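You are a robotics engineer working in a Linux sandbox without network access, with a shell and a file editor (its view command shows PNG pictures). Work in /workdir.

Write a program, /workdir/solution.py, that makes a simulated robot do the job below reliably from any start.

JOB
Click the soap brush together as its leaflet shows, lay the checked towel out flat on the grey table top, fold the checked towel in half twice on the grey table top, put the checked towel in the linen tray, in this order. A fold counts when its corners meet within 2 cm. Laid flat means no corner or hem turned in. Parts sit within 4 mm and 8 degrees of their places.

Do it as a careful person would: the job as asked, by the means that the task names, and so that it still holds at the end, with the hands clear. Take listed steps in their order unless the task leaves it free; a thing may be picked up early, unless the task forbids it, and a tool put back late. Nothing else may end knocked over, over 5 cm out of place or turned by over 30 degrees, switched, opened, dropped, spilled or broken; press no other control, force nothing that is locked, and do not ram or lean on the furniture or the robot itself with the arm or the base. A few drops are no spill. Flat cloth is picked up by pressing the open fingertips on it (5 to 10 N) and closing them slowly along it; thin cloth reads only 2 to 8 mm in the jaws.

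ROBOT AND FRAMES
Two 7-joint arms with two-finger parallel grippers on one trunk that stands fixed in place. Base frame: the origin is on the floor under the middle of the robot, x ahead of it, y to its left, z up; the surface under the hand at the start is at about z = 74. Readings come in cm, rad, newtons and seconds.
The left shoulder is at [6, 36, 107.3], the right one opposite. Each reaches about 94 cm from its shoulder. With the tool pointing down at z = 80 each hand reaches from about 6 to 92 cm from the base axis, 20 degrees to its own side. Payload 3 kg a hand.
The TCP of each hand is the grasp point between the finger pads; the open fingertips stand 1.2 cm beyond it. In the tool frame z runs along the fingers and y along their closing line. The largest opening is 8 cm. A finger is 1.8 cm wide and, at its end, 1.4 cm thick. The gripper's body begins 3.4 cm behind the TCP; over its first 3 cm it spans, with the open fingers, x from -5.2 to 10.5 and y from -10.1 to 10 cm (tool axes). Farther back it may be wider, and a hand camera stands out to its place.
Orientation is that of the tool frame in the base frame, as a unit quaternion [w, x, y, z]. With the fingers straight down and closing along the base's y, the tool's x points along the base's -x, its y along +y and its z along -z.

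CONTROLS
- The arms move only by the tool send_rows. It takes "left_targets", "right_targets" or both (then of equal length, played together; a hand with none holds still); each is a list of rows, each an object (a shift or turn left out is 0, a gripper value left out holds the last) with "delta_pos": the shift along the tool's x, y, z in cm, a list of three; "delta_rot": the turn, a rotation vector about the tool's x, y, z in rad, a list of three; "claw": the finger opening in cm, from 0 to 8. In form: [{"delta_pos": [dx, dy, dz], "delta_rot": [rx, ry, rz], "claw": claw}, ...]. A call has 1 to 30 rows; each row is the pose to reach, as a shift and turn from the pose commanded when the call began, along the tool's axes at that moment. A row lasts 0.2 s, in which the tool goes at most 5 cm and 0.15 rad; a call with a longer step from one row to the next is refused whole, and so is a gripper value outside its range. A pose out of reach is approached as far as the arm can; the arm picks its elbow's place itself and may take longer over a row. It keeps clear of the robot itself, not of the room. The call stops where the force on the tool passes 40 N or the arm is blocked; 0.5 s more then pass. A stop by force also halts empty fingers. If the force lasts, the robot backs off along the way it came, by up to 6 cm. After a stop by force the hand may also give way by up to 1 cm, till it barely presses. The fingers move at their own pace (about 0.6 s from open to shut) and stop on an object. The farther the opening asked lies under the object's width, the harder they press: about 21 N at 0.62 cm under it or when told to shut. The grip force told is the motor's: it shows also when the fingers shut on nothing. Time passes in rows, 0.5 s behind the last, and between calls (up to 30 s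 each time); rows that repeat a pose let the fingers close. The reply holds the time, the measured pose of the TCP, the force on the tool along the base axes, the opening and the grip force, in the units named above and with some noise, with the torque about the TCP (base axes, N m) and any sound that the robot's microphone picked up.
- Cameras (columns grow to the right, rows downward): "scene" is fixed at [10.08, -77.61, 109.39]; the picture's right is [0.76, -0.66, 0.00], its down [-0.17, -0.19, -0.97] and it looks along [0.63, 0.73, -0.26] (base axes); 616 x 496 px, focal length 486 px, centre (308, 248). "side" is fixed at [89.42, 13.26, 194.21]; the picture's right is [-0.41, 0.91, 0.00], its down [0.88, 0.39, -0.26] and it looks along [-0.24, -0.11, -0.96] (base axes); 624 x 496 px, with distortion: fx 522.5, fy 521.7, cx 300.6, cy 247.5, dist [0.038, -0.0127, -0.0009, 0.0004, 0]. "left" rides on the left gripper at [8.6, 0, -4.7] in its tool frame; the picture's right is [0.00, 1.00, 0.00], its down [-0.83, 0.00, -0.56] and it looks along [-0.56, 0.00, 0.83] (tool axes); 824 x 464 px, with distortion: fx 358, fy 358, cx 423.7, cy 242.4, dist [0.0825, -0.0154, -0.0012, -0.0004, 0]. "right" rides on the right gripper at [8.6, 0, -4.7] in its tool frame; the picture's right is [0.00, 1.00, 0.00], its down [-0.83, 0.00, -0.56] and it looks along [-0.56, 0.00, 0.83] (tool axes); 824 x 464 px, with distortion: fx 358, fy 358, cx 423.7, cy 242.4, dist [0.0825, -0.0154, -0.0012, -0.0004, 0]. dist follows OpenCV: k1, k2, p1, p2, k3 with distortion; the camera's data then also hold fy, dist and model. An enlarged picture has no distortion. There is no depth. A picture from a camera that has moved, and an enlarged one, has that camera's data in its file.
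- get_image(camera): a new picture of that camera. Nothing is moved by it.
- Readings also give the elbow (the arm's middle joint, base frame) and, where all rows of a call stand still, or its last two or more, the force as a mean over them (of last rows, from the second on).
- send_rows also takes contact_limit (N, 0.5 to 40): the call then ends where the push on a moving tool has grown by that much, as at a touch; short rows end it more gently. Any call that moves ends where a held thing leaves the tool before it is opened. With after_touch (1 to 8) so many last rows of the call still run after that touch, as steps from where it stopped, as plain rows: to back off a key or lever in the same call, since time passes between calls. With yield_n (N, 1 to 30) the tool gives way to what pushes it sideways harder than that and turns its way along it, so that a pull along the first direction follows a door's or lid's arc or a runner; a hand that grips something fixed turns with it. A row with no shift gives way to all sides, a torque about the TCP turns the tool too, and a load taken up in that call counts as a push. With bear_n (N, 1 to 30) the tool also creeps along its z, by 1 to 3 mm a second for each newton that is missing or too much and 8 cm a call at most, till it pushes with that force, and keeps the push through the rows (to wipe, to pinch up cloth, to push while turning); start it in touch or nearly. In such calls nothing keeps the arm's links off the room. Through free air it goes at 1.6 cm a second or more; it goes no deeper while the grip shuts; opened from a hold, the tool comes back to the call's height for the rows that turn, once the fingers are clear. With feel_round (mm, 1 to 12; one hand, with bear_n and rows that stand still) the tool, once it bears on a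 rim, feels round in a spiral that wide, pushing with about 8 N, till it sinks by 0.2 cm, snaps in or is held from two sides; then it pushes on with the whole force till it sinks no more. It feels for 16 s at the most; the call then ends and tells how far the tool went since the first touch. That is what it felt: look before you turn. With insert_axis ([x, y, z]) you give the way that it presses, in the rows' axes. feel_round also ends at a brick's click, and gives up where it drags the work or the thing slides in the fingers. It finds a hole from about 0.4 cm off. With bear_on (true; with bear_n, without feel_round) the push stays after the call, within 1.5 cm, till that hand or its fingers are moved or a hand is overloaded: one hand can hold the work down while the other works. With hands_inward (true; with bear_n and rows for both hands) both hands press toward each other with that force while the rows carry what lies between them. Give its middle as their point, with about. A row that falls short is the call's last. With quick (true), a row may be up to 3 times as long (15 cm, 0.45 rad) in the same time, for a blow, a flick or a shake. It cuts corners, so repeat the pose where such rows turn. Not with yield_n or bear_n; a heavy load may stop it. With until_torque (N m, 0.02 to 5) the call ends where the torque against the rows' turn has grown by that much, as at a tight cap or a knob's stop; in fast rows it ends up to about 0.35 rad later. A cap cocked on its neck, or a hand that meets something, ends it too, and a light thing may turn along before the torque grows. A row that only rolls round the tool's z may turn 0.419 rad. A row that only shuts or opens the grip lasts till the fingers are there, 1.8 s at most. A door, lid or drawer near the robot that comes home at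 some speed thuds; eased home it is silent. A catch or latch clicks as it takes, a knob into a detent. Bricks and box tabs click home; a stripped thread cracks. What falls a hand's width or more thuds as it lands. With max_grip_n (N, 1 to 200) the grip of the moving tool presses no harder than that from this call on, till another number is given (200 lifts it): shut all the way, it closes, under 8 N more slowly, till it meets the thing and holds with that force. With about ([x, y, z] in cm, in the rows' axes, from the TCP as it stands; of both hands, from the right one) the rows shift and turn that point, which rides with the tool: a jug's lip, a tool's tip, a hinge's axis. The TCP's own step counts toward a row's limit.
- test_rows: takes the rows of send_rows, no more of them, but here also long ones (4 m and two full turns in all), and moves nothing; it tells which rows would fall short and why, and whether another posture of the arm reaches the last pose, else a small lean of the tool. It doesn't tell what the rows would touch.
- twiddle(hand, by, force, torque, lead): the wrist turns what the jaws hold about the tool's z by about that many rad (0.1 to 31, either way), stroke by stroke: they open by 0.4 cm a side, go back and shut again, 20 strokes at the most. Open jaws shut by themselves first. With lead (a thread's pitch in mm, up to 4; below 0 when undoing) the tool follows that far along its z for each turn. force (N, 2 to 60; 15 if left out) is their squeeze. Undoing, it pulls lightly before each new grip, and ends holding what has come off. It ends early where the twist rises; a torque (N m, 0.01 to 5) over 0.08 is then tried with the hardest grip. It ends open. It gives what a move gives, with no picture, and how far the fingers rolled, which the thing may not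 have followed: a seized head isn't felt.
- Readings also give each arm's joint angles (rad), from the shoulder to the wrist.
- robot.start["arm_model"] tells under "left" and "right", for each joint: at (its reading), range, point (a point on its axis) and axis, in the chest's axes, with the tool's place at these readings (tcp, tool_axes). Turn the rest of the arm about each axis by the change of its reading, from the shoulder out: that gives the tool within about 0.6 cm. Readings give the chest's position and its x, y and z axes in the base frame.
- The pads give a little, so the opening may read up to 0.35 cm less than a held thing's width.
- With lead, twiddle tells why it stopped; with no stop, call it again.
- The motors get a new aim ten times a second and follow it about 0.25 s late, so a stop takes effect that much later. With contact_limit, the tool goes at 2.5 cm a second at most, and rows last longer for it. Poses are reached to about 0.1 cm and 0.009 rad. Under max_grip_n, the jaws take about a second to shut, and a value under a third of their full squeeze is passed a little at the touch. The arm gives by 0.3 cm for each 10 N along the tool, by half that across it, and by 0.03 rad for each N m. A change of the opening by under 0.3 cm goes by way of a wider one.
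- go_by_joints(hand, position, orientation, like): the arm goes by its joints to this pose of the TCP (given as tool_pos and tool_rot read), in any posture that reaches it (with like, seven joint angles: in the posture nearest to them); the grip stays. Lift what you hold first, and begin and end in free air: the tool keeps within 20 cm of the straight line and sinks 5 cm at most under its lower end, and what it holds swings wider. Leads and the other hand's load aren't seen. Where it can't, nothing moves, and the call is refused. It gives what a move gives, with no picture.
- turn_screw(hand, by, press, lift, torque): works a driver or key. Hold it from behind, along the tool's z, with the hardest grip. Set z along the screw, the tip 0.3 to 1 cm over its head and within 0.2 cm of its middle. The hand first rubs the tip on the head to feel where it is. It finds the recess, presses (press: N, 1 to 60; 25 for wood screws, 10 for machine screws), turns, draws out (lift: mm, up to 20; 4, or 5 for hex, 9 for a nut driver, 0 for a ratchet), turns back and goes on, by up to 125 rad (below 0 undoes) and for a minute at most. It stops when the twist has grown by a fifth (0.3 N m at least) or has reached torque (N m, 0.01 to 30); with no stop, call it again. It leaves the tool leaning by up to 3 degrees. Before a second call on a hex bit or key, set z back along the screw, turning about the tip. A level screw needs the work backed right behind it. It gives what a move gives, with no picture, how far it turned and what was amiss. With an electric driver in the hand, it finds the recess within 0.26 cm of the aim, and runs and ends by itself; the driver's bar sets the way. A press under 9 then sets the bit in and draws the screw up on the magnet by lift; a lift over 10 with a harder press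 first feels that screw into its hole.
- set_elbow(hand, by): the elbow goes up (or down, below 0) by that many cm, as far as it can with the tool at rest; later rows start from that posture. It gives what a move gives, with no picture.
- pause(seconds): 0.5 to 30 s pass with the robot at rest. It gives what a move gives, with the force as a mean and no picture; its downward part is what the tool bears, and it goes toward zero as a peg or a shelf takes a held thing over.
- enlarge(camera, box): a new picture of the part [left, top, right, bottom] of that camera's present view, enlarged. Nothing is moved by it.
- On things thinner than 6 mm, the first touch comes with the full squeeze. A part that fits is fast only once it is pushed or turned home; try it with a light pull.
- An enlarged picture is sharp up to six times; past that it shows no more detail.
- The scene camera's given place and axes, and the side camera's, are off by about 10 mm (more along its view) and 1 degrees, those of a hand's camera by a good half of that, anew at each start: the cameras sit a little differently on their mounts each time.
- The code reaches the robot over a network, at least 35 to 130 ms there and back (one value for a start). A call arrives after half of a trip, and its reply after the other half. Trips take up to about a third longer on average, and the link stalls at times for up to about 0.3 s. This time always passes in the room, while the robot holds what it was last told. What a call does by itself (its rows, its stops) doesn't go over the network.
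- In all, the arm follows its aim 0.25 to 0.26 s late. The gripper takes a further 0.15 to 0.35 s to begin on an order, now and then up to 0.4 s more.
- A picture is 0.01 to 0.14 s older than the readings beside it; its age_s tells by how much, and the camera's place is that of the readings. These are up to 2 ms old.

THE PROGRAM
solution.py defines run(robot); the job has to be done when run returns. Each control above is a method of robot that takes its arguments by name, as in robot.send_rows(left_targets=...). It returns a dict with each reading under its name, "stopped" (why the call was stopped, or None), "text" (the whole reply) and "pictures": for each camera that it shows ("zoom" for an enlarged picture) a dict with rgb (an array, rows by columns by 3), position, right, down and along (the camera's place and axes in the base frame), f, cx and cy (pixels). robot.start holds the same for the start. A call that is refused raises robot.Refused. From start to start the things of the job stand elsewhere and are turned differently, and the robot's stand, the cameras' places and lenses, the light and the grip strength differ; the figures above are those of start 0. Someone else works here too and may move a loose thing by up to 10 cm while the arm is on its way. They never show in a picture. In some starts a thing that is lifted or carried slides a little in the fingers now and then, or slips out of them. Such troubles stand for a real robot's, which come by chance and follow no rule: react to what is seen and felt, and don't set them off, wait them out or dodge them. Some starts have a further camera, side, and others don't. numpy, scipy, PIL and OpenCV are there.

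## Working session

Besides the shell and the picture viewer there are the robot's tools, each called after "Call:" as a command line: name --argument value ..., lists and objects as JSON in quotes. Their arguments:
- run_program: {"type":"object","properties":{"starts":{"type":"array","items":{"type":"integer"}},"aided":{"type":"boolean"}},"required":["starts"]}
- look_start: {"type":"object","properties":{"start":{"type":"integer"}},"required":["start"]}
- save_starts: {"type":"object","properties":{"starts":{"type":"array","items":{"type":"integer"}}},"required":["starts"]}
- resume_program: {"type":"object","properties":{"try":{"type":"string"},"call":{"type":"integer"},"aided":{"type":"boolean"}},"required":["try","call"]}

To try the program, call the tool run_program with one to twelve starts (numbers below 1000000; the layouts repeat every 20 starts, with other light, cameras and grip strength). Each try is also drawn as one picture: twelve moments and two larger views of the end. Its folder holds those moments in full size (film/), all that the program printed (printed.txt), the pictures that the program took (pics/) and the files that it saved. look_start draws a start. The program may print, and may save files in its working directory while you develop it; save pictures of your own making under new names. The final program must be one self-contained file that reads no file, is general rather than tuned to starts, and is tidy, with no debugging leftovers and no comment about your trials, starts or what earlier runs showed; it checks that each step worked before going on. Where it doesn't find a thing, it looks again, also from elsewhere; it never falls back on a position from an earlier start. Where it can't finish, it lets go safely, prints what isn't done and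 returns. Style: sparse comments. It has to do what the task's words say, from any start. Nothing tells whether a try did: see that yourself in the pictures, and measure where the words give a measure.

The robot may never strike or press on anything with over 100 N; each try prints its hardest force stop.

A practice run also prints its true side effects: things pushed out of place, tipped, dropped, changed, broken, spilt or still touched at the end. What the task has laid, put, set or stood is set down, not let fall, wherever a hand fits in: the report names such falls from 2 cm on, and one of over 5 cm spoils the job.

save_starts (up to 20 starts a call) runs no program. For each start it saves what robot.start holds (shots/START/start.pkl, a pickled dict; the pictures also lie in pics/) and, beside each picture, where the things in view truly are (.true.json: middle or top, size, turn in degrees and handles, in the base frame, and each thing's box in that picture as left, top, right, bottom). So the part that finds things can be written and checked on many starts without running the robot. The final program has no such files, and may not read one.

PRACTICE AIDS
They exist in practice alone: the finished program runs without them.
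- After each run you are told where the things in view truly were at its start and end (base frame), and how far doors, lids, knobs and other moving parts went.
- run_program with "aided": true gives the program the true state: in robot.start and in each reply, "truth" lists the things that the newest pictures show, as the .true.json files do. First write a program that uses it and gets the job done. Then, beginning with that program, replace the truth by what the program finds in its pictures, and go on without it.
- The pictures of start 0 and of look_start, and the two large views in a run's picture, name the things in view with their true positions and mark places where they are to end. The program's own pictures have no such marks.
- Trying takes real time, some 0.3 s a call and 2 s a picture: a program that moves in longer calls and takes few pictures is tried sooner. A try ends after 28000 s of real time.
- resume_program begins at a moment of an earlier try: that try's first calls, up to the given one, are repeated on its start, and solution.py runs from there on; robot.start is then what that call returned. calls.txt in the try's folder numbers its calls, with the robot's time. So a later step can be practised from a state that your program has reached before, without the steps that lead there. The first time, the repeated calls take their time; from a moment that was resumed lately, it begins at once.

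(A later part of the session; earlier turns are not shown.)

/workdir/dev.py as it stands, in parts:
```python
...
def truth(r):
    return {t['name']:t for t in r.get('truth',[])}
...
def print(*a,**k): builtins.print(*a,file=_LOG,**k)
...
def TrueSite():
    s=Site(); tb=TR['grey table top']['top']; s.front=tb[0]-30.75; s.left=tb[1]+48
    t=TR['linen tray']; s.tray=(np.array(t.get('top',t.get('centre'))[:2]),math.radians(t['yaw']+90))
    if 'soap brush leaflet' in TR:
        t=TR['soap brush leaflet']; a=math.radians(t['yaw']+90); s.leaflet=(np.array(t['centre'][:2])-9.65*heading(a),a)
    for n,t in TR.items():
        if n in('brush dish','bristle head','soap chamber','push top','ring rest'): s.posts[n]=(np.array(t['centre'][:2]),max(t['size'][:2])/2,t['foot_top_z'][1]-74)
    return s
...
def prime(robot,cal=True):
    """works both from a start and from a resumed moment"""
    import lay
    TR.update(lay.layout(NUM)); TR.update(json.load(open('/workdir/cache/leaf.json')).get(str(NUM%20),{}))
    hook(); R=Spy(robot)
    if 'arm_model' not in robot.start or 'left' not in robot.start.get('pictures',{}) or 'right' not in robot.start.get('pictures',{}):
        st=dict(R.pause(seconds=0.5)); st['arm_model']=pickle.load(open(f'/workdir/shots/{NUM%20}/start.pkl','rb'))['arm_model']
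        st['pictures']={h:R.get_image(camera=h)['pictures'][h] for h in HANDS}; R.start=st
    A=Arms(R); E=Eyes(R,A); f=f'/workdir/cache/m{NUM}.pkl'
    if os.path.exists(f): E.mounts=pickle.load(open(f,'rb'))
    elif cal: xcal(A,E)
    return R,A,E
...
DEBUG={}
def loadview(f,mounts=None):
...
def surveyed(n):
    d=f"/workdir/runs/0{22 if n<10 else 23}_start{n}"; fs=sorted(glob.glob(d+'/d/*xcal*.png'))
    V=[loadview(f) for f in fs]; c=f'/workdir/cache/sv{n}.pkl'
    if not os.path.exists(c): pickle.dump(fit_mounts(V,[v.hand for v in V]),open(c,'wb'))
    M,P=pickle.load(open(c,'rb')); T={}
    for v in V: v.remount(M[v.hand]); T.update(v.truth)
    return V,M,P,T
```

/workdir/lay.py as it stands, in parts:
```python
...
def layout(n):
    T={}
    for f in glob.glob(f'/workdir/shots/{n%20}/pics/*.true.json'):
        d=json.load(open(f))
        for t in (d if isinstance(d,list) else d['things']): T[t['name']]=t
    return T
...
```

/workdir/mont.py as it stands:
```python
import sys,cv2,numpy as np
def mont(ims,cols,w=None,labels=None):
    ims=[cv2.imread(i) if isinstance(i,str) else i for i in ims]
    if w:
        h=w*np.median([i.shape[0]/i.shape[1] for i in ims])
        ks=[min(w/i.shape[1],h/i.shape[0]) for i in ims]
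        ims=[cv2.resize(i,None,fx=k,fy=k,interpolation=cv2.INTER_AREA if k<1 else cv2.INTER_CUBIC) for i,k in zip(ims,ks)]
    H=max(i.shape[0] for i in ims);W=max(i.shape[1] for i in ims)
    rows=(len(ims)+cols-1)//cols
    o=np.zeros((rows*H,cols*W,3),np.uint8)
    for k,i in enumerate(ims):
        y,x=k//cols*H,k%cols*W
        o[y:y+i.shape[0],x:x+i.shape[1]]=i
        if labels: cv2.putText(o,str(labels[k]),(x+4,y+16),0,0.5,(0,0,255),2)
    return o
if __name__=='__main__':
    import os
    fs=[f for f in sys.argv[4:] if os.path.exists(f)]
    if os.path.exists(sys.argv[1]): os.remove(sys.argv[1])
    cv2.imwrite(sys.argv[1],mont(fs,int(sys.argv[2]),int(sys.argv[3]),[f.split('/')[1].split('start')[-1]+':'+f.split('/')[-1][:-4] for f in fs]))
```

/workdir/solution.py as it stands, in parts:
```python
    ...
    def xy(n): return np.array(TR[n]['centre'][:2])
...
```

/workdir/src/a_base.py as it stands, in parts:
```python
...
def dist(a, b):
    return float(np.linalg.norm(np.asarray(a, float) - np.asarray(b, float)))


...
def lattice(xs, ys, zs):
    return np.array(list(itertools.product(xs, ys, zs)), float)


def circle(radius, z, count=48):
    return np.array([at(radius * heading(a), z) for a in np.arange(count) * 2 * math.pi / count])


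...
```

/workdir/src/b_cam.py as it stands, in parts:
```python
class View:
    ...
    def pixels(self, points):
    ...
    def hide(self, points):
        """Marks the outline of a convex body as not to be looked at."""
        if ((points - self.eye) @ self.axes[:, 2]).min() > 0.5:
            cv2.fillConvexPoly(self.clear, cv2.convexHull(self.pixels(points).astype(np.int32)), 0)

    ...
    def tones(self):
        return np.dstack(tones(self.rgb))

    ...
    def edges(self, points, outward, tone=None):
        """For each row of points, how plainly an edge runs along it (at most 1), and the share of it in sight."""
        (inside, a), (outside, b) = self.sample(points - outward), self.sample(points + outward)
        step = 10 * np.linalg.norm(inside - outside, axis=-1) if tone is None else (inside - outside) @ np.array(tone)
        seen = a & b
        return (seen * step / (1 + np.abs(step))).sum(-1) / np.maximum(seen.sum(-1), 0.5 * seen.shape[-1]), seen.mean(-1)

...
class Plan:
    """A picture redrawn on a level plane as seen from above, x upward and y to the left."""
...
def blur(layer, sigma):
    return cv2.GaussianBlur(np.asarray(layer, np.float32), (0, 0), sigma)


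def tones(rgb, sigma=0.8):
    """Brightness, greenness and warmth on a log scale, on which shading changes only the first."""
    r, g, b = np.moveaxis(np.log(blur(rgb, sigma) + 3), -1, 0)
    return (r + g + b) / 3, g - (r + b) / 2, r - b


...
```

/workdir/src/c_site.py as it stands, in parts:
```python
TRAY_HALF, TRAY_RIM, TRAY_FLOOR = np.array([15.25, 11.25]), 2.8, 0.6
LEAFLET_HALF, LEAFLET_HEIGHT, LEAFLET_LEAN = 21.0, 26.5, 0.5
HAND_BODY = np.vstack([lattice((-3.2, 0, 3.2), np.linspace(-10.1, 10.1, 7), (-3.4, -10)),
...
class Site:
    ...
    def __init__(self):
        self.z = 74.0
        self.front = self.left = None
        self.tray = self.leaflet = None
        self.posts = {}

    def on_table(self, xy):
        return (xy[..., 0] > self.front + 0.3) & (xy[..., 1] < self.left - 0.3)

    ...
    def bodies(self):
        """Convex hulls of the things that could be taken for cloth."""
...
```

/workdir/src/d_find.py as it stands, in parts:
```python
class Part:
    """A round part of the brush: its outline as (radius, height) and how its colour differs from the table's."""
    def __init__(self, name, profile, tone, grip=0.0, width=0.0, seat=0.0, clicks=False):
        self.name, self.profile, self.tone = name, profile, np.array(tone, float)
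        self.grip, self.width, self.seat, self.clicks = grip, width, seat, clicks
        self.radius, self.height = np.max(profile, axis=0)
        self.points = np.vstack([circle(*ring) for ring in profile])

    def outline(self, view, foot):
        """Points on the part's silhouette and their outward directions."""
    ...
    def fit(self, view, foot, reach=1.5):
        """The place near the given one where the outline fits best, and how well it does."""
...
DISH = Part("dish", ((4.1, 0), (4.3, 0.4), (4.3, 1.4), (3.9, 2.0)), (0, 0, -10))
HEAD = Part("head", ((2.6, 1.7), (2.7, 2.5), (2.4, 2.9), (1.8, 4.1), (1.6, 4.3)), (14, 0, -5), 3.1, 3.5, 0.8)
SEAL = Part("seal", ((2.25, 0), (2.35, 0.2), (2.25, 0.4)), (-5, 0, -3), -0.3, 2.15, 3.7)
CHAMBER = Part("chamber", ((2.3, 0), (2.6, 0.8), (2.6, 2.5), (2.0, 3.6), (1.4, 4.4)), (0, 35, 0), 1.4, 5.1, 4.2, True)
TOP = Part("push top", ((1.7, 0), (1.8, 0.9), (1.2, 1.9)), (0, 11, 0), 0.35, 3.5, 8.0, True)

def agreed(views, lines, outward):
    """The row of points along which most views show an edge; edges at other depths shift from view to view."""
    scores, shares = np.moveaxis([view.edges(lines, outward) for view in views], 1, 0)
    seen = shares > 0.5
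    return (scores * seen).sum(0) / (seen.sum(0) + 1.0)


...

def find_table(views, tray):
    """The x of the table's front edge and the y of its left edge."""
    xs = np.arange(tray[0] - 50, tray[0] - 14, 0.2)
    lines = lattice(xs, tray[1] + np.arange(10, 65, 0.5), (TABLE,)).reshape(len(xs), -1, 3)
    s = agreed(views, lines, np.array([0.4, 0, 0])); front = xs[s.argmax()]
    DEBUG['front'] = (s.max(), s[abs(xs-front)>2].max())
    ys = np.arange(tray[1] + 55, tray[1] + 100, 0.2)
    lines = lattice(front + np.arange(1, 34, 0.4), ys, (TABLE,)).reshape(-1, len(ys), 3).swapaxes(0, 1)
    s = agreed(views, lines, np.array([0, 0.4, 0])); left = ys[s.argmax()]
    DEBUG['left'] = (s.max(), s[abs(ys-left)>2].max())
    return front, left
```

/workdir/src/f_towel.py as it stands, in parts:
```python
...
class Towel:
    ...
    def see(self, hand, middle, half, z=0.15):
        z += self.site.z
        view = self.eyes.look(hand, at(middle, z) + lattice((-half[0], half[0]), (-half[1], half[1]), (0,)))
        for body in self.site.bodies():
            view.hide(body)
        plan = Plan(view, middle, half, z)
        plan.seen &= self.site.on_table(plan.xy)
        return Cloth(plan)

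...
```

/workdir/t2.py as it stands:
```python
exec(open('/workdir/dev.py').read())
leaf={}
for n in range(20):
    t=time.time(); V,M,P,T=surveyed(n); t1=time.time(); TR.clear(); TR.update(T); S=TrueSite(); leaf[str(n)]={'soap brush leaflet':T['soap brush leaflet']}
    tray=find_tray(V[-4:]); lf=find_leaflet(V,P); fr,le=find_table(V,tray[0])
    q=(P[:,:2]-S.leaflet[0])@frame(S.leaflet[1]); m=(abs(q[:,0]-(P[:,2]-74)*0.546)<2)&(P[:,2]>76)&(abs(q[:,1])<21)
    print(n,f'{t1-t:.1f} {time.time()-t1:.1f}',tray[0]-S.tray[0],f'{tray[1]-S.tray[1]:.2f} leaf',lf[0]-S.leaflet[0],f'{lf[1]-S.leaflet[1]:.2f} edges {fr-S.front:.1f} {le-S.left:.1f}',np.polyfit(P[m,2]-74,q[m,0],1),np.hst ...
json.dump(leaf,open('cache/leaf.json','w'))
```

```bash
cd /workdir && python3 - <<'E'
s=open('dev.py').read()
s=s.replace("M,P=pickle.load(open(c,'rb')); T={}","M,P=pickle.load(open(c,'rb')); import lay; T=lay.layout(n); T.update(json.load(open('/workdir/cache/leaf.json')).get(str(n),{}))")
open('dev.py','w').write(s)
import json
L=json.load(open('cache/leaf.json'))
for n,(x,y,a) in {0:(89.8,25.8,-86),1:(93.1,1.0,-93),2:(96.5,6,-90),4:(97,17.6,-89),7:(93.4,20.2,-90),9:(88.7,21.3,-94),13:(93.4,10.2,-90),17:(93.9,7.3,-90),19:(101,15,-90)}.items():
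    L[str(n)]={'soap brush leaflet':{'name':'soap brush leaflet','centre':[x,y,87.3],'yaw':a}}
json.dump(L,open('cache/leaf.json','w'))
E
sed -i '$d' t2.py; python3 t2.py
```

```text
0 0.1 1.0 [-0.1   0.05] 0.00 leaf [-0.03 -0.04] 0.01 edges -0.8 0.9 [ 0.57 -0.25] [  0.73 382.     1.36   0.57   0.4    0.56   0.4 ]
1 0.1 1.0 [-0.15  0.3 ] 0.02 leaf [0.03 0.02] 0.00 edges -1.1 1.0 [ 0.58 -0.43] [  0.8  664.     1.39   0.57   0.42   0.55   0.3 ]
2 1.9 0.9 [-0.2   0.05] -0.02 leaf [0.11 0.1 ] 0.00 edges -1.1 0.8 [ 0.58 -0.34] [  0.8  439.     1.34   0.58   0.46   0.55   0.43]
3 1.5 0.9 [-0.1 -0.1] 0.02 leaf [0.24 0.13] 0.01 edges -1.0 0.9 [ 0.58 -0.14] [  0.82 657.     1.19   0.58   0.49   0.6    0.39]
4 1.7 0.9 [-0.55  0.15] 0.02 leaf [-0.05 -0.12] 0.01 edges -1.2 0.6 [ 0.58 -0.49] [  0.75 442.     1.29   0.55   0.45   0.54   0.43]
5 1.9 0.9 [0.  0.3] 0.02 leaf [ 0.1  -0.22] 0.01 edges -1.0 0.9 [ 0.58 -0.31] [   0.82 1420.      1.33    0.64    0.5     0.51    0.4 ]
6 1.6 0.9 [-0.25  0.15] 0.02 leaf [-0.01 -0.03] 0.00 edges -1.0 0.8 [ 0.57 -0.23] [  0.81 192.     1.17   0.53   0.41   0.56   0.31]
7 1.7 0.9 [ 0.05 -0.1 ] 0.02 leaf [ 0.18 -0.11] 0.00 edges -0.9 0.8 [ 0.57 -0.08] [  0.82 433.     1.31   0.59   0.5    0.59   0.33]
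8 1.7 0.8 [-0.05  0.15] 0.00 leaf [ 0.07 -0.2 ] 0.00 edges -1.2 0.8 [ 0.57 -0.35] [  0.83 783.     1.39   0.59   0.49   0.54   0.35]
9 1.7 0.8 [-0.05  0.1 ] 0.02 leaf [ 0.19 -0.01] -0.00 edges -1.0 0.8 [ 0.57 -0.18] [  0.83 493.     1.31   0.55   0.37   0.59   0.27]
10 1.7 0.8 [0.05 0.35] -0.02 leaf [0.27 0.11] 0.01 edges -0.7 0.8 [ 0.58 -0.16] [  0.8  975.     1.41   0.68   0.53   0.5    0.34]
11 1.7 0.9 [0. 0.] -0.02 leaf [ 0.21 -0.23] 0.01 edges -0.9 0.8 [ 0.58 -0.24] [  0.84 397.     1.14   0.49   0.38   0.59   0.3 ]
12 1.7 0.9 [0.1  0.25] 0.00 leaf [0.2  0.05] 0.00 edges -0.8 0.8 [ 0.58 -0.23] [   0.82 1253.      1.38    0.66    0.55    0.45    0.39]
13 1.7 0.8 [-0.3   0.15] 0.02 leaf [ 0.12 -0.2 ] 0.01 edges -1.3 0.9 [ 0.58 -0.2 ] [  0.81 608.     1.31   0.61   0.38   0.52   0.37]
14 1.5 0.8 [-0.1  0.5] 0.00 leaf [0.11 0.02] 0.00 edges -0.9 1.0 [ 0.58 -0.33] [  0.81 896.     1.35   0.63   0.49   0.52   0.34]
15 1.7 0.9 [-0.2   0.25] -0.02 leaf [0.03 0.11] -0.00 edges -1.0 1.0 [ 0.57 -0.27] [  0.8  803.     1.37   0.57   0.49   0.56   0.39]
16 1.6 0.9 [0.05 0.25] 0.02 leaf [0.22 0.23] -0.01 edges -27.2 0.7 [ 0.57 -0.2 ] [  0.72 249.     1.14   0.49   0.44   0.18   0.18]
17 1.6 0.8 [-0.2   0.55] 0.02 leaf [ 0.11 -0.19] 0.01 edges -27.4 -26.6 [ 0.58 -0.36] [  0.71 500.     1.25   0.58   0.49   0.24   0.24]
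18 1.6 0.8 [-0.2  0.7] -0.02 leaf [-0.08 -0.23] 0.01 edges -1.0 0.7 [ 0.57 -0.36] [  0.62 578.     1.37   0.55   0.47   0.52   0.34]
19 1.8 0.9 [-0.15  0.25] 0.00 leaf [ 1.64 -1.78] -0.03 edges -1.1 0.9 [0.55 1.44] [  0.76 227.     1.22   0.52   0.4    0.55   0.31]
```

```bash
cd /workdir && python3 - <<'E'
s=open('src/d_find.py').read()
i=s.index("def find_table")
s=s[:i]+'''def find_edge(views, line, outward, reach):
    """How far a line on the table can be shifted outward until it comes to the table's edge."""
    shifts = np.arange(0, reach, 0.2)
    scores = agreed(views, line + shifts[:, None, None] * outward, 0.4 * outward)
    first = np.argmax(scores > 0.7 * scores.max())
    DEBUG[reach] = (scores[:max(1,first-5)].max(), scores[first:first + 6].max(), scores.max())
    return shifts[first + scores[first:first + 6].argmax()]


def find_table(views, tray):
    """The x of the table's front edge and the y of its left edge, each less a margin."""
    x, y = tray + [-16, 55]
    x -= find_edge(views, lattice((x,), y + np.arange(-40, 10, 0.5), (TABLE,)), np.array([-1.0, 0, 0]), 30) - 1.0
    y += find_edge(views, lattice(x + np.arange(0, 33, 0.4), (y,), (TABLE,)), np.array([0, 1.0, 0]), 45) - 1.0
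    return x, y
'''
open('src/d_find.py','w').write(s)
s=open('src/c_site.py').read().replace("26.5, 0.5","26.5, math.radians(30)"); open('src/c_site.py','w').write(s)
E
python3 t2.py | sed -E 's/.*edges//; s/\[[^]]*\] //'
cat > t3.py <<'E'
exec(open('/workdir/dev.py').read())
from mont import mont
NAMES={'dish':(DISH,'brush dish'),'head':(HEAD,'bristle head'),'seal':(SEAL,'brush seal'),'chamber':(CHAMBER,'soap chamber'),'top':(TOP,'push top')}
def cases(k,suffix=''):
    part,name=NAMES[k]
    for n in range(10):
        M=pickle.load(open(f'cache/sv{n}.pkl','rb'))[0]
        for f in glob.glob(f'runs/022_start{n}/d/???_{k}{suffix}.png'):
            v=loadview(f,M); t=v.truth.get(name)
            if t and t['tilt']<3: yield n,v,at(t['centre'],t['foot_top_z'][0])
def draw(v,part,foot):
    im=v.rgb[:,:,::-1].copy(); im[v.clear==0]//=2; uv=v.pixels(part.outline(v,foot)[0])
    for p in uv: cv2.circle(im,tuple(np.int32(np.round(p)).tolist()),1,(0,0,255),-1)
    a=np.maximum(uv.min(0)-20,0).astype(int); b=(uv.max(0)+20).astype(int); return im[a[1]:b[1],a[0]:b[0]]
if __name__=='__main__':
  ims=[]
  for k in NAMES:
    E=[];S=[]
    for n,v,foot in cases(k):
        f,s=NAMES[k][0].fit(v,foot+[0.8,-0.6,0]); E.append(f-foot); S.append(s)
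        if n in(0,3,5,6): ims.append(draw(v,NAMES[k][0],f))
    E=np.array(E); print(k,'x',E[:,0],'\n   y',E[:,1],'\n   s',np.array(S))
  cv2.imwrite('v/a.jpg',mont(ims,7,230))
E
python3 t3.py
```

```text
 0.0 -9.7 [  0.73 421.     1.39   0.27   0.57   0.57   0.3    0.4    0.56]
 -0.1 0.0 [  0.8  713.     1.41   0.37   0.57   0.57   0.3    0.55   0.55]
 -0.0 -23.0 [  0.8  480.     1.36   0.19   0.58   0.58   0.38   0.43   0.55]
 0.0 -0.1 [  0.82 685.     1.19   0.09   0.58   0.58   0.39   0.6    0.6 ]
 15.2 -0.2 [  0.75 477.     1.3    0.41   0.44   0.55   0.35   0.62   0.62]
 0.1 -19.1 [   0.82 1620.      1.36    0.1     0.65    0.65    0.3     0.39    0.51]
 0.0 -0.2 [  0.81 204.     1.16   0.36   0.53   0.53   0.31   0.56   0.56]
 0.1 -0.2 [  0.82 456.     1.32   0.09   0.56   0.56   0.33   0.59   0.59]
 -0.2 -0.2 [  0.83 845.     1.41   0.19   0.59   0.59   0.35   0.54   0.54]
 0.0 -0.2 [  0.83 520.     1.33   0.3    0.54   0.54   0.27   0.59   0.59]
 0.3 -0.2 [   0.8  1128.      1.45    0.17    0.68    0.68    0.34    0.5     0.5 ]
 0.1 -0.2 [  0.84 432.     1.16   0.33   0.5    0.5    0.3    0.59   0.59]
 0.2 -19.6 [   0.82 1401.      1.43    0.12    0.66    0.66    0.31    0.37    0.45]
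 -0.2 -11.2 [  0.81 665.     1.35   0.2    0.61   0.61   0.29   0.37   0.52]
 0.2 0.0 [  0.81 981.     1.39   0.14   0.63   0.63   0.34   0.52   0.52]
 16.1 0.0 [  0.8  875.     1.38   0.45   0.46   0.56   0.4    0.65   0.65]
 0.2 -0.2 [  0.72 266.     1.18   0.13   0.45   0.45   0.35   0.55   0.55]
 0.1 -0.2 [  0.71 564.     1.29   0.15   0.49   0.49   0.39   0.56   0.56]
 16.1 -0.3 [  0.62 638.     1.39   0.49   0.49   0.52   0.36   0.62   0.62]
 -0.1 -0.0 [  0.76 255.     1.23   0.07   0.53   0.53   0.29   0.55   0.55]
dish x [ 0.06  0.21  0.16  0.16  0.13 -0.02  0.2   0.14  0.12  0.17] 
   y [ 0.08  0.   -0.12  0.07 -0.12 -0.16 -0.06 -0.05 -0.06  0.  ] 
   s [0.69 0.69 0.68 0.72 0.66 0.69 0.67 0.72 0.69 0.7 ]
head x [-0.07  0.12  0.09 -0.    0.01 -0.    0.12 -0.07  0.04 -0.12] 
   y [ 0.2  -0.02 -0.18  0.12 -0.16 -0.13 -0.09 -0.17 -0.06  0.04] 
   s [0.72 0.77 0.76 0.7  0.82 0.76 0.83 0.7  0.72 0.71]
seal x [-0.15  0.01 -0.03 -0.14 -0.1  -0.08  0.01 -0.06 -0.2  -0.04] 
   y [ 0.15  0.02 -0.14  0.11 -0.17 -0.1  -0.04 -0.05 -0.1   0.02] 
   s [0.67 0.8  0.77 0.71 0.78 0.77 0.8  0.59 0.73 0.67]
chamber x [-0.08  0.06 -0.   -0.08 -0.07 -0.08  0.06 -0.14 -0.18 -0.08] 
   y [ 0.06 -0.01 -0.18  0.03 -0.12 -0.05 -0.06 -0.09 -0.05 -0.09] 
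   s [0.82 0.83 0.83 0.81 0.8  0.82 0.82 0.82 0.81 0.76]
top x [-0.07 -0.02  0.06 -0.02 -0.   -0.11  0.04 -0.06 -0.16 -0.07] 
   y [ 0.08  0.02 -0.14  0.06 -0.09 -0.08 -0.1  -0.04 -0.1   0.02] 
   s [0.79 0.81 0.8  0.79 0.81 0.8  0.81 0.78 0.8  0.78]
```

View /workdir/v/a.jpg

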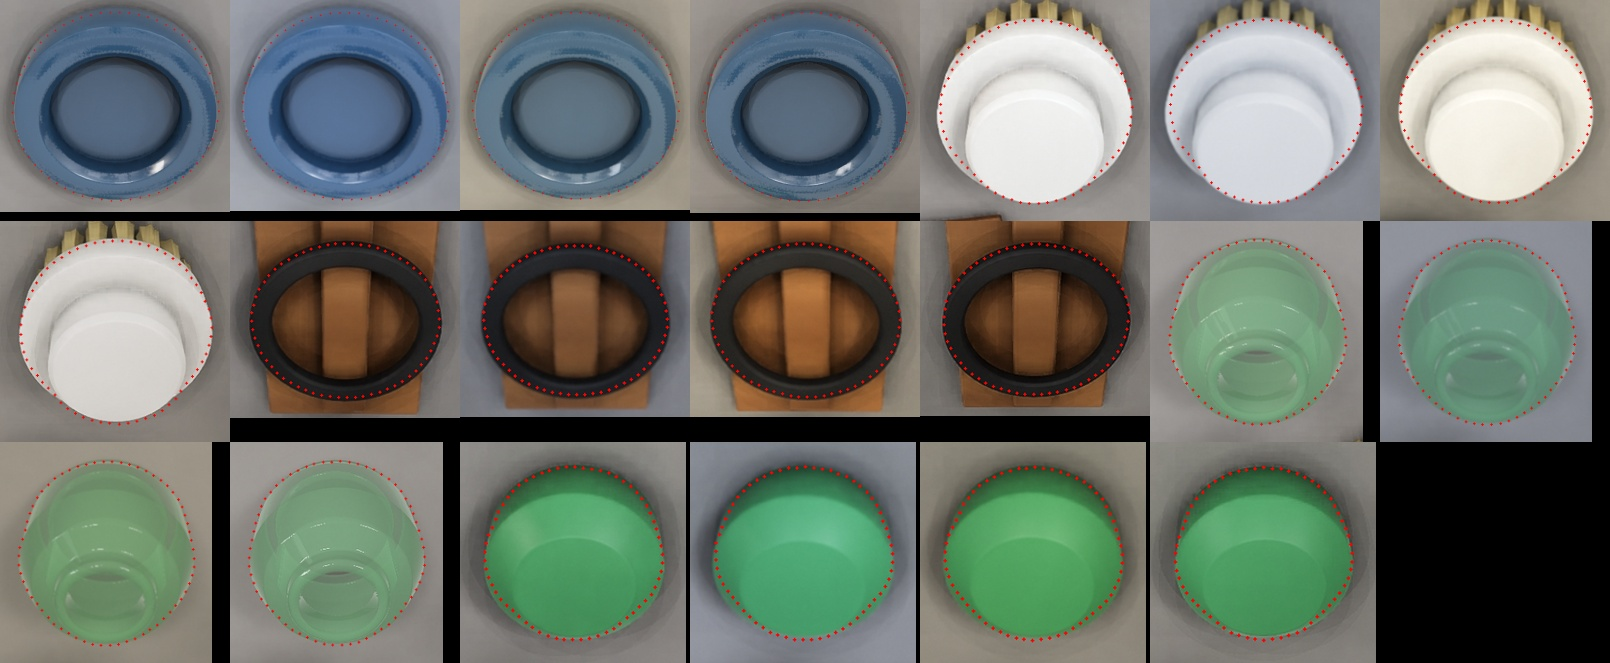

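```bash
cd /workdir && python3 - <<'E'
s=open('src/d_find.py').read()
i=s.index("def find_edge")
s=s[:i]+'''def find_edge(views, start, end, outward, reach):
    """How far a line on the table can be shifted outward until all of it lies on the table's edge."""
    shifts, outward = np.arange(0, reach, 0.2), at(outward, 0)
    pieces = np.linspace(at(start, TABLE), at(end, TABLE), 120).reshape(12, 10, 3)
    scores = np.percentile(agreed(views, pieces + shifts[:, None, None, None] * outward, 0.4 * outward), 15, axis=1)
    first = np.argmax(scores > 0.7 * scores.max())
    DEBUG[reach] = (scores[:max(1,first-5)].max(), scores[first:first + 6].max(), scores.max())
    return shifts[first + scores[first:first + 6].argmax()]


def find_table(views, tray):
    """The x of the table's front edge and the y of its left edge, each less a margin."""
    x, y = tray + [-16, 55]
    x -= find_edge(views, (x, y - 55), (x, y + 12), (-1, 0), 30) - 1.0
    y += find_edge(views, (x, y), (x + 35, y), (0, 1), 45) - 1.0
    return x, y
'''
open('src/d_find.py','w').write(s)
E
python3 t2.py | sed -E 's/.*edges//; s/\[[^]]*\] //'
cat > t4.py <<'E'
exec(open('/workdir/t3.py').read().split("if __name__")[0])
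# per-start bias from chamber and top, then tune the profiles at the true places
B={}
for k in('chamber','top','seal'):
    for n,v,foot in cases(k): B.setdefault(n,[]).append(NAMES[k][0].fit(v,foot)[0]-foot)
B={n:np.mean(b,0) for n,b in B.items()}; m=np.mean(list(B.values()),0); print(m); B={n:b-[m[0],0,0] for n,b in B.items()}
for k in NAMES:
    C=list(cases(k)); p0=np.array(NAMES[k][0].profile,float)
    def cost(x):
        p=Part(k,x.reshape(-1,2),NAMES[k][0].tone*0.4); s=0
        for n,v,foot in C:
            r,o=p.outline(v,foot+B[n]); s+=v.edges(r[None],0.06*o,p.tone)[0][0]
        return -s/len(C)+0.05*((x-p0.ravel())**2).sum()
    r=optimize.minimize(cost,p0.ravel(),method='Powell',options={'maxfev':700,'xtol':1e-2}); print(k,cost(p0.ravel()),r.fun,r.x.reshape(-1,2).round(2).tolist())
E
python3 t4.py
```

```text
 0.0 -0.2 [  0.73 421.     1.39   0.09   0.52   0.52   0.18   0.5    0.5 ]
 -0.1 0.0 [  0.8  713.     1.41   0.12   0.54   0.54   0.1    0.48   0.48]
 -0.0 -0.4 [  0.8  480.     1.36   0.08   0.55   0.55   0.13   0.47   0.47]
 0.0 -0.1 [  0.82 685.     1.19   0.08   0.53   0.53   0.18   0.52   0.52]
 0.0 -0.4 [  0.75 477.     1.3    0.23   0.51   0.51   0.13   0.48   0.48]
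 0.1 -0.1 [   0.82 1620.      1.36    0.08    0.56    0.56    0.15    0.46    0.46]
 0.2 -0.2 [  0.81 204.     1.16   0.13   0.49   0.49   0.1    0.49   0.49]
 0.3 -0.2 [  0.82 456.     1.32   0.08   0.5    0.5    0.1    0.52   0.52]
 -0.2 0.0 [  0.83 845.     1.41   0.08   0.54   0.54   0.08   0.46   0.46]
 0.4 -0.2 [  0.83 520.     1.33   0.09   0.48   0.48   0.08   0.53   0.53]
 0.3 -0.2 [   0.8  1128.      1.45    0.11    0.58    0.58    0.09    0.47    0.47]
 0.1 -0.4 [  0.84 432.     1.16   0.09   0.47   0.47   0.08   0.51   0.51]
 0.2 -0.2 [   0.82 1401.      1.43    0.09    0.57    0.57    0.1     0.43    0.43]
 -0.2 -0.0 [  0.81 665.     1.35   0.1    0.55   0.55   0.08   0.42   0.42]
 0.2 0.0 [  0.81 981.     1.39   0.08   0.56   0.56   0.13   0.42   0.42]
 0.0 0.0 [  0.8  875.     1.38   0.27   0.49   0.49   0.13   0.49   0.49]
 0.2 -0.2 [  0.72 266.     1.18   0.07   0.42   0.42   0.09   0.49   0.49]
 0.1 -0.2 [  0.71 564.     1.29   0.07   0.44   0.44   0.09   0.48   0.48]
 -0.1 -0.1 [  0.62 638.     1.39   0.2    0.47   0.47   0.08   0.46   0.46]
 -0.1 -0.2 [  0.76 255.     1.23   0.06   0.49   0.49   0.07   0.46   0.46]
[-0.06 -0.04  0.  ]
dish -0.36531214073937857 -0.4925272853742711 [[4.1, -0.0], [4.23, 0.08], [4.1, 1.85], [3.95, 2.02]]
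head -0.5073385867338466 -0.7281887748528727 [[2.7, 1.73], [2.72, 2.73], [2.4, 2.9], [1.74, 4.1], [1.6, 4.3]]
seal -0.23071772947976865 -0.6357955123812199 [[2.27, 0.0], [2.42, 0.06], [2.38, 0.31]]
chamber -0.545401581554523 -0.6004869450479394 [[2.45, 0.04], [2.54, 0.88], [2.59, 2.45], [2.05, 3.57], [1.31, 4.4]]
top -0.508936286914389 -0.6160399153805133 [[1.76, 0.0], [1.81, 1.08], [1.06, 1.94]]
```

```bash
cd /workdir && python3 - <<'E'
import re
s=open('src/d_find.py').read()
i=s.index("DISH = "); j=s.index("def agreed")
s=s[:i]+'''DISH = Part("dish", ((4.25, 0), (4.1, 1.85), (3.95, 2.0)), (0, 0, -10))
HEAD = Part("head", ((2.7, 1.7), (2.7, 2.75), (1.75, 4.1), (1.6, 4.3)), (8, 0, -3), 3.1, 3.5, 0.8)
SEAL = Part("seal", ((2.4, 0.05), (2.4, 0.3), (2.25, 0.4)), (-4, 0, -2), -0.3, 2.15, 3.7)
CHAMBER = Part("chamber", ((2.45, 0), (2.6, 2.45), (2.05, 3.55), (1.3, 4.4)), (0, 30, 0), 1.4, 5.1, 4.2, True)
TOP = Part("push top", ((1.75, 0), (1.8, 1.1), (1.05, 1.9)), (0, 10, 0), 0.35, 3.5, 8.0, True)
PARTS = (DISH, HEAD, SEAL, CHAMBER, TOP)


def find_part(views, part, site):
    """Where the part stands on the table, if the views agree on its outline."""
    options = []
    for view in views:
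        plan = Plan(view, (site.front + 24, site.left - 33), (28, 38), TABLE + 0.7 * part.height, 0.25)
        seen = plan.seen & site.on_table(plan.xy)
        if seen.any():
            layer = np.dstack(tones(plan.rgb)) @ part.tone
            layer = seen * np.clip(layer - np.median(layer[seen]), -2, 7)
            spot = blur(layer, 2 * part.radius) - blur(layer, 5 * part.radius)
            peaks = spot == ndimage.maximum_filter(spot, 13)
            for place in plan.xy[peaks][np.argsort(-spot[peaks])[:4]]:
                foot = part.fit(view, at(place, TABLE), 2.0)[0]
                options.append((np.mean(sorted(part.fit(v, foot, 0.8)[1] for v in views)[-2:]), foot[:2]))
    DEBUG['options'] = options
    score, place = max(options, key=lambda o: o[0], default=(0, None))
    return place if score > 0.5 else None


'''+s[j:]
s=s.replace("self.radius, self.height = np.max(profile, axis=0)","self.radius, self.height = np.max(profile, axis=0)")
open('src/d_find.py','w').write(s)
s=open('src/c_site.py').read()
s=s.replace("        self.z = 74.0\n","").replace("self.z","TABLE").replace("self.front + 0.3","self.front - 0.6").replace("self.left - 0.3","self.left + 0.6"); open('src/c_site.py','w').write(s)
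s=open('src/f_towel.py').read()
s=s.replace("self.site.z","TABLE").replace("site.z","TABLE"); open('src/f_towel.py','w').write(s)
E
cat > t5.py <<'E'
exec(open('/workdir/t3.py').read().split("if __name__")[0])
for n in range(20):
    V,M,P,T=surveyed(n); TR.clear(); TR.update(T); S=TrueSite(); S.posts={}; t=time.time(); out=[]
    for v in V:
        for b in S.bodies(): v.hide(b)
    for k,(part,name) in NAMES.items():
        p=find_part(V[-6::2],part,S); c=T[name]['centre'][:2]; o=DEBUG['options']
        out.append(f"{k} {dist(p,c) if p is not None else -1:.1f} {max([s for s,q in o if dist(q,c)<1.5],default=0):.2f}/{max([s for s,q in o if dist(q,c)>1.5]):.2f}")
    print(n,f'{time.time()-t:.1f}',*out)
E
python3 t5.py; python3 t3.py
```

```text
0 0.9 dish 0.2 0.82/0.22 head 0.1 0.82/0.55 seal 0.3 0.78/0.52 chamber 0.2 0.87/0.42 top 0.1 0.83/0.44
1 0.9 dish 0.2 0.81/0.30 head 0.1 0.82/0.58 seal 54.5 0.00/0.56 chamber 0.1 0.85/0.44 top 0.0 0.83/0.44
2 0.9 dish 0.2 0.82/0.26 head 0.3 0.84/0.71 seal -1.0 0.00/0.48 chamber 0.2 0.86/0.44 top 0.2 0.83/0.29
3 0.9 dish 0.2 0.80/0.28 head 0.2 0.81/0.61 seal 0.3 0.77/0.58 chamber 0.2 0.84/0.43 top 0.2 0.83/0.41
4 0.9 dish 0.1 0.81/0.30 head 0.2 0.83/0.59 seal 41.9 0.00/0.55 chamber 0.1 0.85/0.50 top 0.1 0.83/0.42
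5 0.8 dish 0.1 0.81/0.31 head 0.2 0.83/0.60 seal 20.0 0.00/0.52 chamber 0.1 0.85/0.45 top 0.2 0.82/0.39
6 0.8 dish 0.3 0.83/0.34 head 0.1 0.84/0.55 seal 0.4 0.79/0.51 chamber 0.1 0.85/0.54 top 0.1 0.83/0.34
7 0.8 dish 0.1 0.82/0.31 head 0.0 0.85/0.81 seal 0.3 0.78/0.57 chamber 0.1 0.86/0.45 top 0.1 0.83/0.36
8 0.8 dish 0.1 0.81/0.30 head 0.1 0.81/0.63 seal 61.5 0.00/0.57 chamber 0.1 0.85/0.50 top 0.1 0.82/0.43
9 0.8 dish 0.1 0.80/0.32 head 0.1 0.82/0.54 seal 45.0 0.00/0.51 chamber 0.2 0.83/0.50 top 0.1 0.83/0.37
10 0.8 dish 0.2 0.82/0.24 head 0.1 0.87/0.55 seal 29.1 0.00/0.59 chamber 0.0 0.85/0.54 top 0.1 0.84/0.48
11 0.8 dish 0.1 0.81/0.29 head 0.0 0.82/0.61 seal 0.3 0.78/0.52 chamber 0.1 0.84/0.47 top 0.1 0.82/0.34
12 0.8 dish 0.2 0.81/0.32 head 0.1 0.81/0.55 seal 52.2 0.00/0.58 chamber 0.1 0.85/0.47 top 0.1 0.83/0.39
13 0.8 dish 0.1 0.82/0.30 head 0.1 0.82/0.64 seal 45.8 0.00/0.50 chamber 0.0 0.85/0.45 top 0.1 0.83/0.34
14 0.8 dish 0.2 0.81/0.24 head 0.0 0.85/0.59 seal 34.8 0.00/0.53 chamber 0.2 0.85/0.47 top 0.0 0.83/0.44
15 0.9 dish 0.2 0.80/0.25 head 0.0 0.82/0.58 seal 52.7 0.00/0.59 chamber 0.3 0.84/0.43 top 0.0 0.82/0.35
16 0.9 dish 0.2 0.82/0.31 head 0.2 0.83/0.51 seal -1.0 0.00/0.47 chamber 0.2 0.85/0.40 top 0.1 0.83/0.46
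17 0.8 dish 0.2 0.81/0.17 head 0.1 0.83/0.64 seal 0.3 0.78/0.59 chamber 0.1 0.82/0.43 top 0.1 0.82/0.31
18 0.9 dish 0.2 0.81/0.24 head 0.1 0.83/0.63 seal 20.8 0.00/0.55 chamber 0.1 0.85/0.42 top 0.1 0.83/0.39
19 0.8 dish 0.1 0.83/0.31 head 0.0 0.82/0.53 seal 0.3 0.80/0.55 chamber 0.1 0.85/0.42 top 0.1 0.83/0.42
dish x [-0.07  0.09  0.16  0.01  0.01 -0.03  0.17 -0.03 -0.03  0.01] 
   y [ 0.08  0.02 -0.1   0.08 -0.12 -0.14 -0.05 -0.05 -0.08  0.  ] 
   s [0.76 0.77 0.77 0.75 0.75 0.77 0.77 0.76 0.77 0.76]
head x [-0.03  0.09  0.08  0.04 -0.   -0.02  0.1  -0.   -0.03 -0.07] 
   y [ 0.16 -0.01 -0.17  0.04 -0.17 -0.12 -0.1  -0.08 -0.06 -0.04] 
   s [0.84 0.84 0.84 0.82 0.85 0.84 0.83 0.84 0.83 0.83]
seal x [-0.12  0.06  0.01 -0.08 -0.06 -0.04  0.05 -0.02 -0.18 -0.  ] 
   y [ 0.15  0.04 -0.16  0.1  -0.16 -0.09 -0.05 -0.04 -0.1   0.03] 
   s [0.8  0.82 0.82 0.81 0.81 0.81 0.82 0.8  0.81 0.8 ]
chamber x [-0.03  0.13  0.05 -0.02 -0.02 -0.03  0.12 -0.08 -0.11 -0.03] 
   y [ 0.06 -0.01 -0.2   0.03 -0.12 -0.05 -0.06 -0.09 -0.04 -0.09] 
   s [0.81 0.81 0.81 0.8  0.79 0.8  0.81 0.81 0.8  0.75]
top x [-0.04  0.01  0.1   0.02  0.01 -0.1   0.06 -0.03 -0.15 -0.04] 
   y [ 0.08  0.02 -0.13  0.04 -0.09 -0.09 -0.1  -0.04 -0.12  0.04] 
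   s [0.82 0.83 0.82 0.82 0.83 0.83 0.83 0.83 0.83 0.8 ]
```

```bash
cd /workdir && python3 - <<'E'
s=open('src/d_find.py').read()
i=s.index("def find_part"); j=s.index("def agreed")
s=s[:i]+'''def find_part(views, part, site, not_at=()):
    """Where the part stands on the table, if the views agree on its outline."""
    gap = 0.25 * np.hypot(*np.mgrid[-22:23, -22:23]) - part.radius
    band = np.float32(-np.sign(gap) * (np.abs(gap) < 0.6) / (gap + part.radius + 0.01))
    options = []
    for view in views:
        plan = Plan(view, (site.front + 24, site.left - 33), (28, 38), TABLE + 0.6 * part.height, 0.25)
        seen = plan.seen & site.on_table(plan.xy)
        if seen.any():
            layer = np.dstack(tones(plan.rgb, 0.5)) @ part.tone
            spot = cv2.filter2D(np.float32(seen * np.clip(layer - np.median(layer[seen]), -2, 7)), -1, band)
            peaks = spot == ndimage.maximum_filter(spot, 13)
            for place in plan.xy[peaks][np.argsort(-spot[peaks])[:4]]:
                foot = part.fit(view, at(place, TABLE), 2.0)[0]
                if all(dist(foot[:2], other) > 1.0 for other in not_at):
                    options.append((np.mean(sorted(part.fit(v, foot, 0.8)[1] for v in views)[-2:]), foot[:2]))
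    DEBUG['options'] = options
    score, place = max(options, key=lambda o: o[0], default=(0, None))
    return place if score > 0.55 else None


'''+s[j:]
s=s.replace("(8, 0, -3)","(8, -14, -3)")
open('src/d_find.py','w').write(s)
E
python3 t5.py | cut -c1-140
```

```text
0 0.9 dish 0.1 0.82/0.22 head 0.2 0.82/0.73 seal 0.3 0.78/0.53 chamber 0.2 0.87/0.52 top 0.1 0.83/0.44
1 0.9 dish 0.2 0.81/0.31 head 0.1 0.82/0.66 seal 0.4 0.76/0.47 chamber 0.1 0.85/0.58 top 0.0 0.83/0.46
2 0.9 dish 0.2 0.82/0.39 head 0.3 0.84/0.75 seal 0.4 0.79/0.55 chamber 0.1 0.86/0.47 top 0.2 0.83/0.37
3 0.9 dish 0.2 0.80/0.28 head 0.2 0.80/0.61 seal 0.4 0.77/0.58 chamber 0.2 0.84/0.44 top 0.2 0.83/0.41
4 0.9 dish 0.1 0.81/0.26 head 0.2 0.82/0.58 seal 0.3 0.79/0.55 chamber 0.1 0.85/0.49 top 0.1 0.83/0.42
5 0.9 dish 0.1 0.81/0.31 head 0.2 0.83/0.64 seal 0.2 0.76/0.52 chamber 0.2 0.85/0.44 top 0.2 0.82/0.39
6 0.9 dish 0.2 0.83/0.34 head 0.2 0.84/0.56 seal 0.4 0.79/0.51 chamber 0.1 0.85/0.53 top 0.1 0.83/0.42
7 0.9 dish 0.1 0.82/0.31 head 0.0 0.85/0.81 seal 0.3 0.78/0.57 chamber 0.1 0.86/0.55 top 0.1 0.83/0.38
8 0.9 dish 0.1 0.81/0.41 head 0.1 0.81/0.59 seal 0.3 0.76/0.57 chamber 0.0 0.85/0.50 top 0.1 0.82/0.43
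9 0.9 dish 0.1 0.80/0.32 head 0.1 0.82/0.67 seal 0.4 0.76/0.56 chamber 0.2 0.83/0.50 top 0.1 0.83/0.37
10 0.9 dish 0.1 0.82/0.21 head 0.1 0.87/0.60 seal 0.4 0.78/0.59 chamber 0.0 0.85/0.54 top 0.1 0.84/0.48
11 0.9 dish 0.1 0.81/0.34 head 0.1 0.82/0.63 seal 0.3 0.78/0.51 chamber 0.1 0.84/0.47 top 0.0 0.82/0.34
12 0.9 dish 0.2 0.81/0.32 head 0.1 0.81/0.55 seal 0.3 0.77/0.58 chamber 0.1 0.85/0.39 top 0.1 0.83/0.39
13 0.9 dish 0.1 0.82/0.30 head 0.1 0.82/0.60 seal 0.3 0.78/0.50 chamber 0.0 0.85/0.44 top 0.1 0.83/0.38
14 0.9 dish 0.2 0.81/0.23 head 0.1 0.85/0.61 seal 0.4 0.78/0.53 chamber 0.2 0.85/0.48 top 0.1 0.83/0.44
15 0.9 dish 0.2 0.80/0.27 head 0.0 0.81/0.61 seal 0.2 0.75/0.59 chamber 0.3 0.84/0.52 top 0.0 0.82/0.35
16 0.9 dish 0.2 0.82/0.31 head 0.2 0.83/0.54 seal 0.4 0.78/0.47 chamber 0.2 0.85/0.44 top 0.2 0.83/0.46
17 0.9 dish 0.2 0.81/0.25 head 0.1 0.83/0.65 seal 0.3 0.78/0.59 chamber 0.1 0.82/0.47 top 0.1 0.82/0.39
18 0.9 dish 0.2 0.81/0.24 head 0.1 0.83/0.67 seal 0.4 0.78/0.53 chamber 0.1 0.85/0.39 top 0.1 0.83/0.37
19 0.9 dish 0.1 0.83/0.46 head 0.0 0.82/0.57 seal 0.3 0.80/0.55 chamber 0.1 0.85/0.44 top 0.1 0.83/0.42
```

```bash
cd /workdir && cat > t6.py <<'E'
exec(open('/workdir/t3.py').read().split("if __name__")[0])
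for n in (0,2,7,9,18):
    V,M,P,T=surveyed(n); TR.clear(); TR.update(T); S=TrueSite(); S.posts={}
    for v in V:
        for b in S.bodies(): v.hide(b)
    find_part(V[-6::2],HEAD,S); c=T['bristle head']['centre'][:2]
    s,q=max([o for o in DEBUG['options'] if dist(o[1],c)>1.5],key=lambda o:o[0])
    print(n,s,q,S.front,S.left,min((round(dist(q,t['centre'][:2]),1),k) for k,t in T.items() if 'centre' in t))
E
python3 t6.py
```

```text
0 0.7303829135459108 [56.06  6.38] 41.95 53.2 (8.2, 'checked towel')
2 0.7496205958170954 [ 70.35 -23.32] 47.05 38.2 (11.5, 'checked towel')
7 0.8129575706270893 [69.13 -8.1 ] 41.95 48.2 (7.6, 'checked towel')
9 0.6734941539675205 [67.4  -8.55] 41.95 48.2 (7.5, 'checked towel')
18 0.6708920557106914 [ 68.64 -14.07] 42.05 33.2 (5.5, 'checked towel')
```

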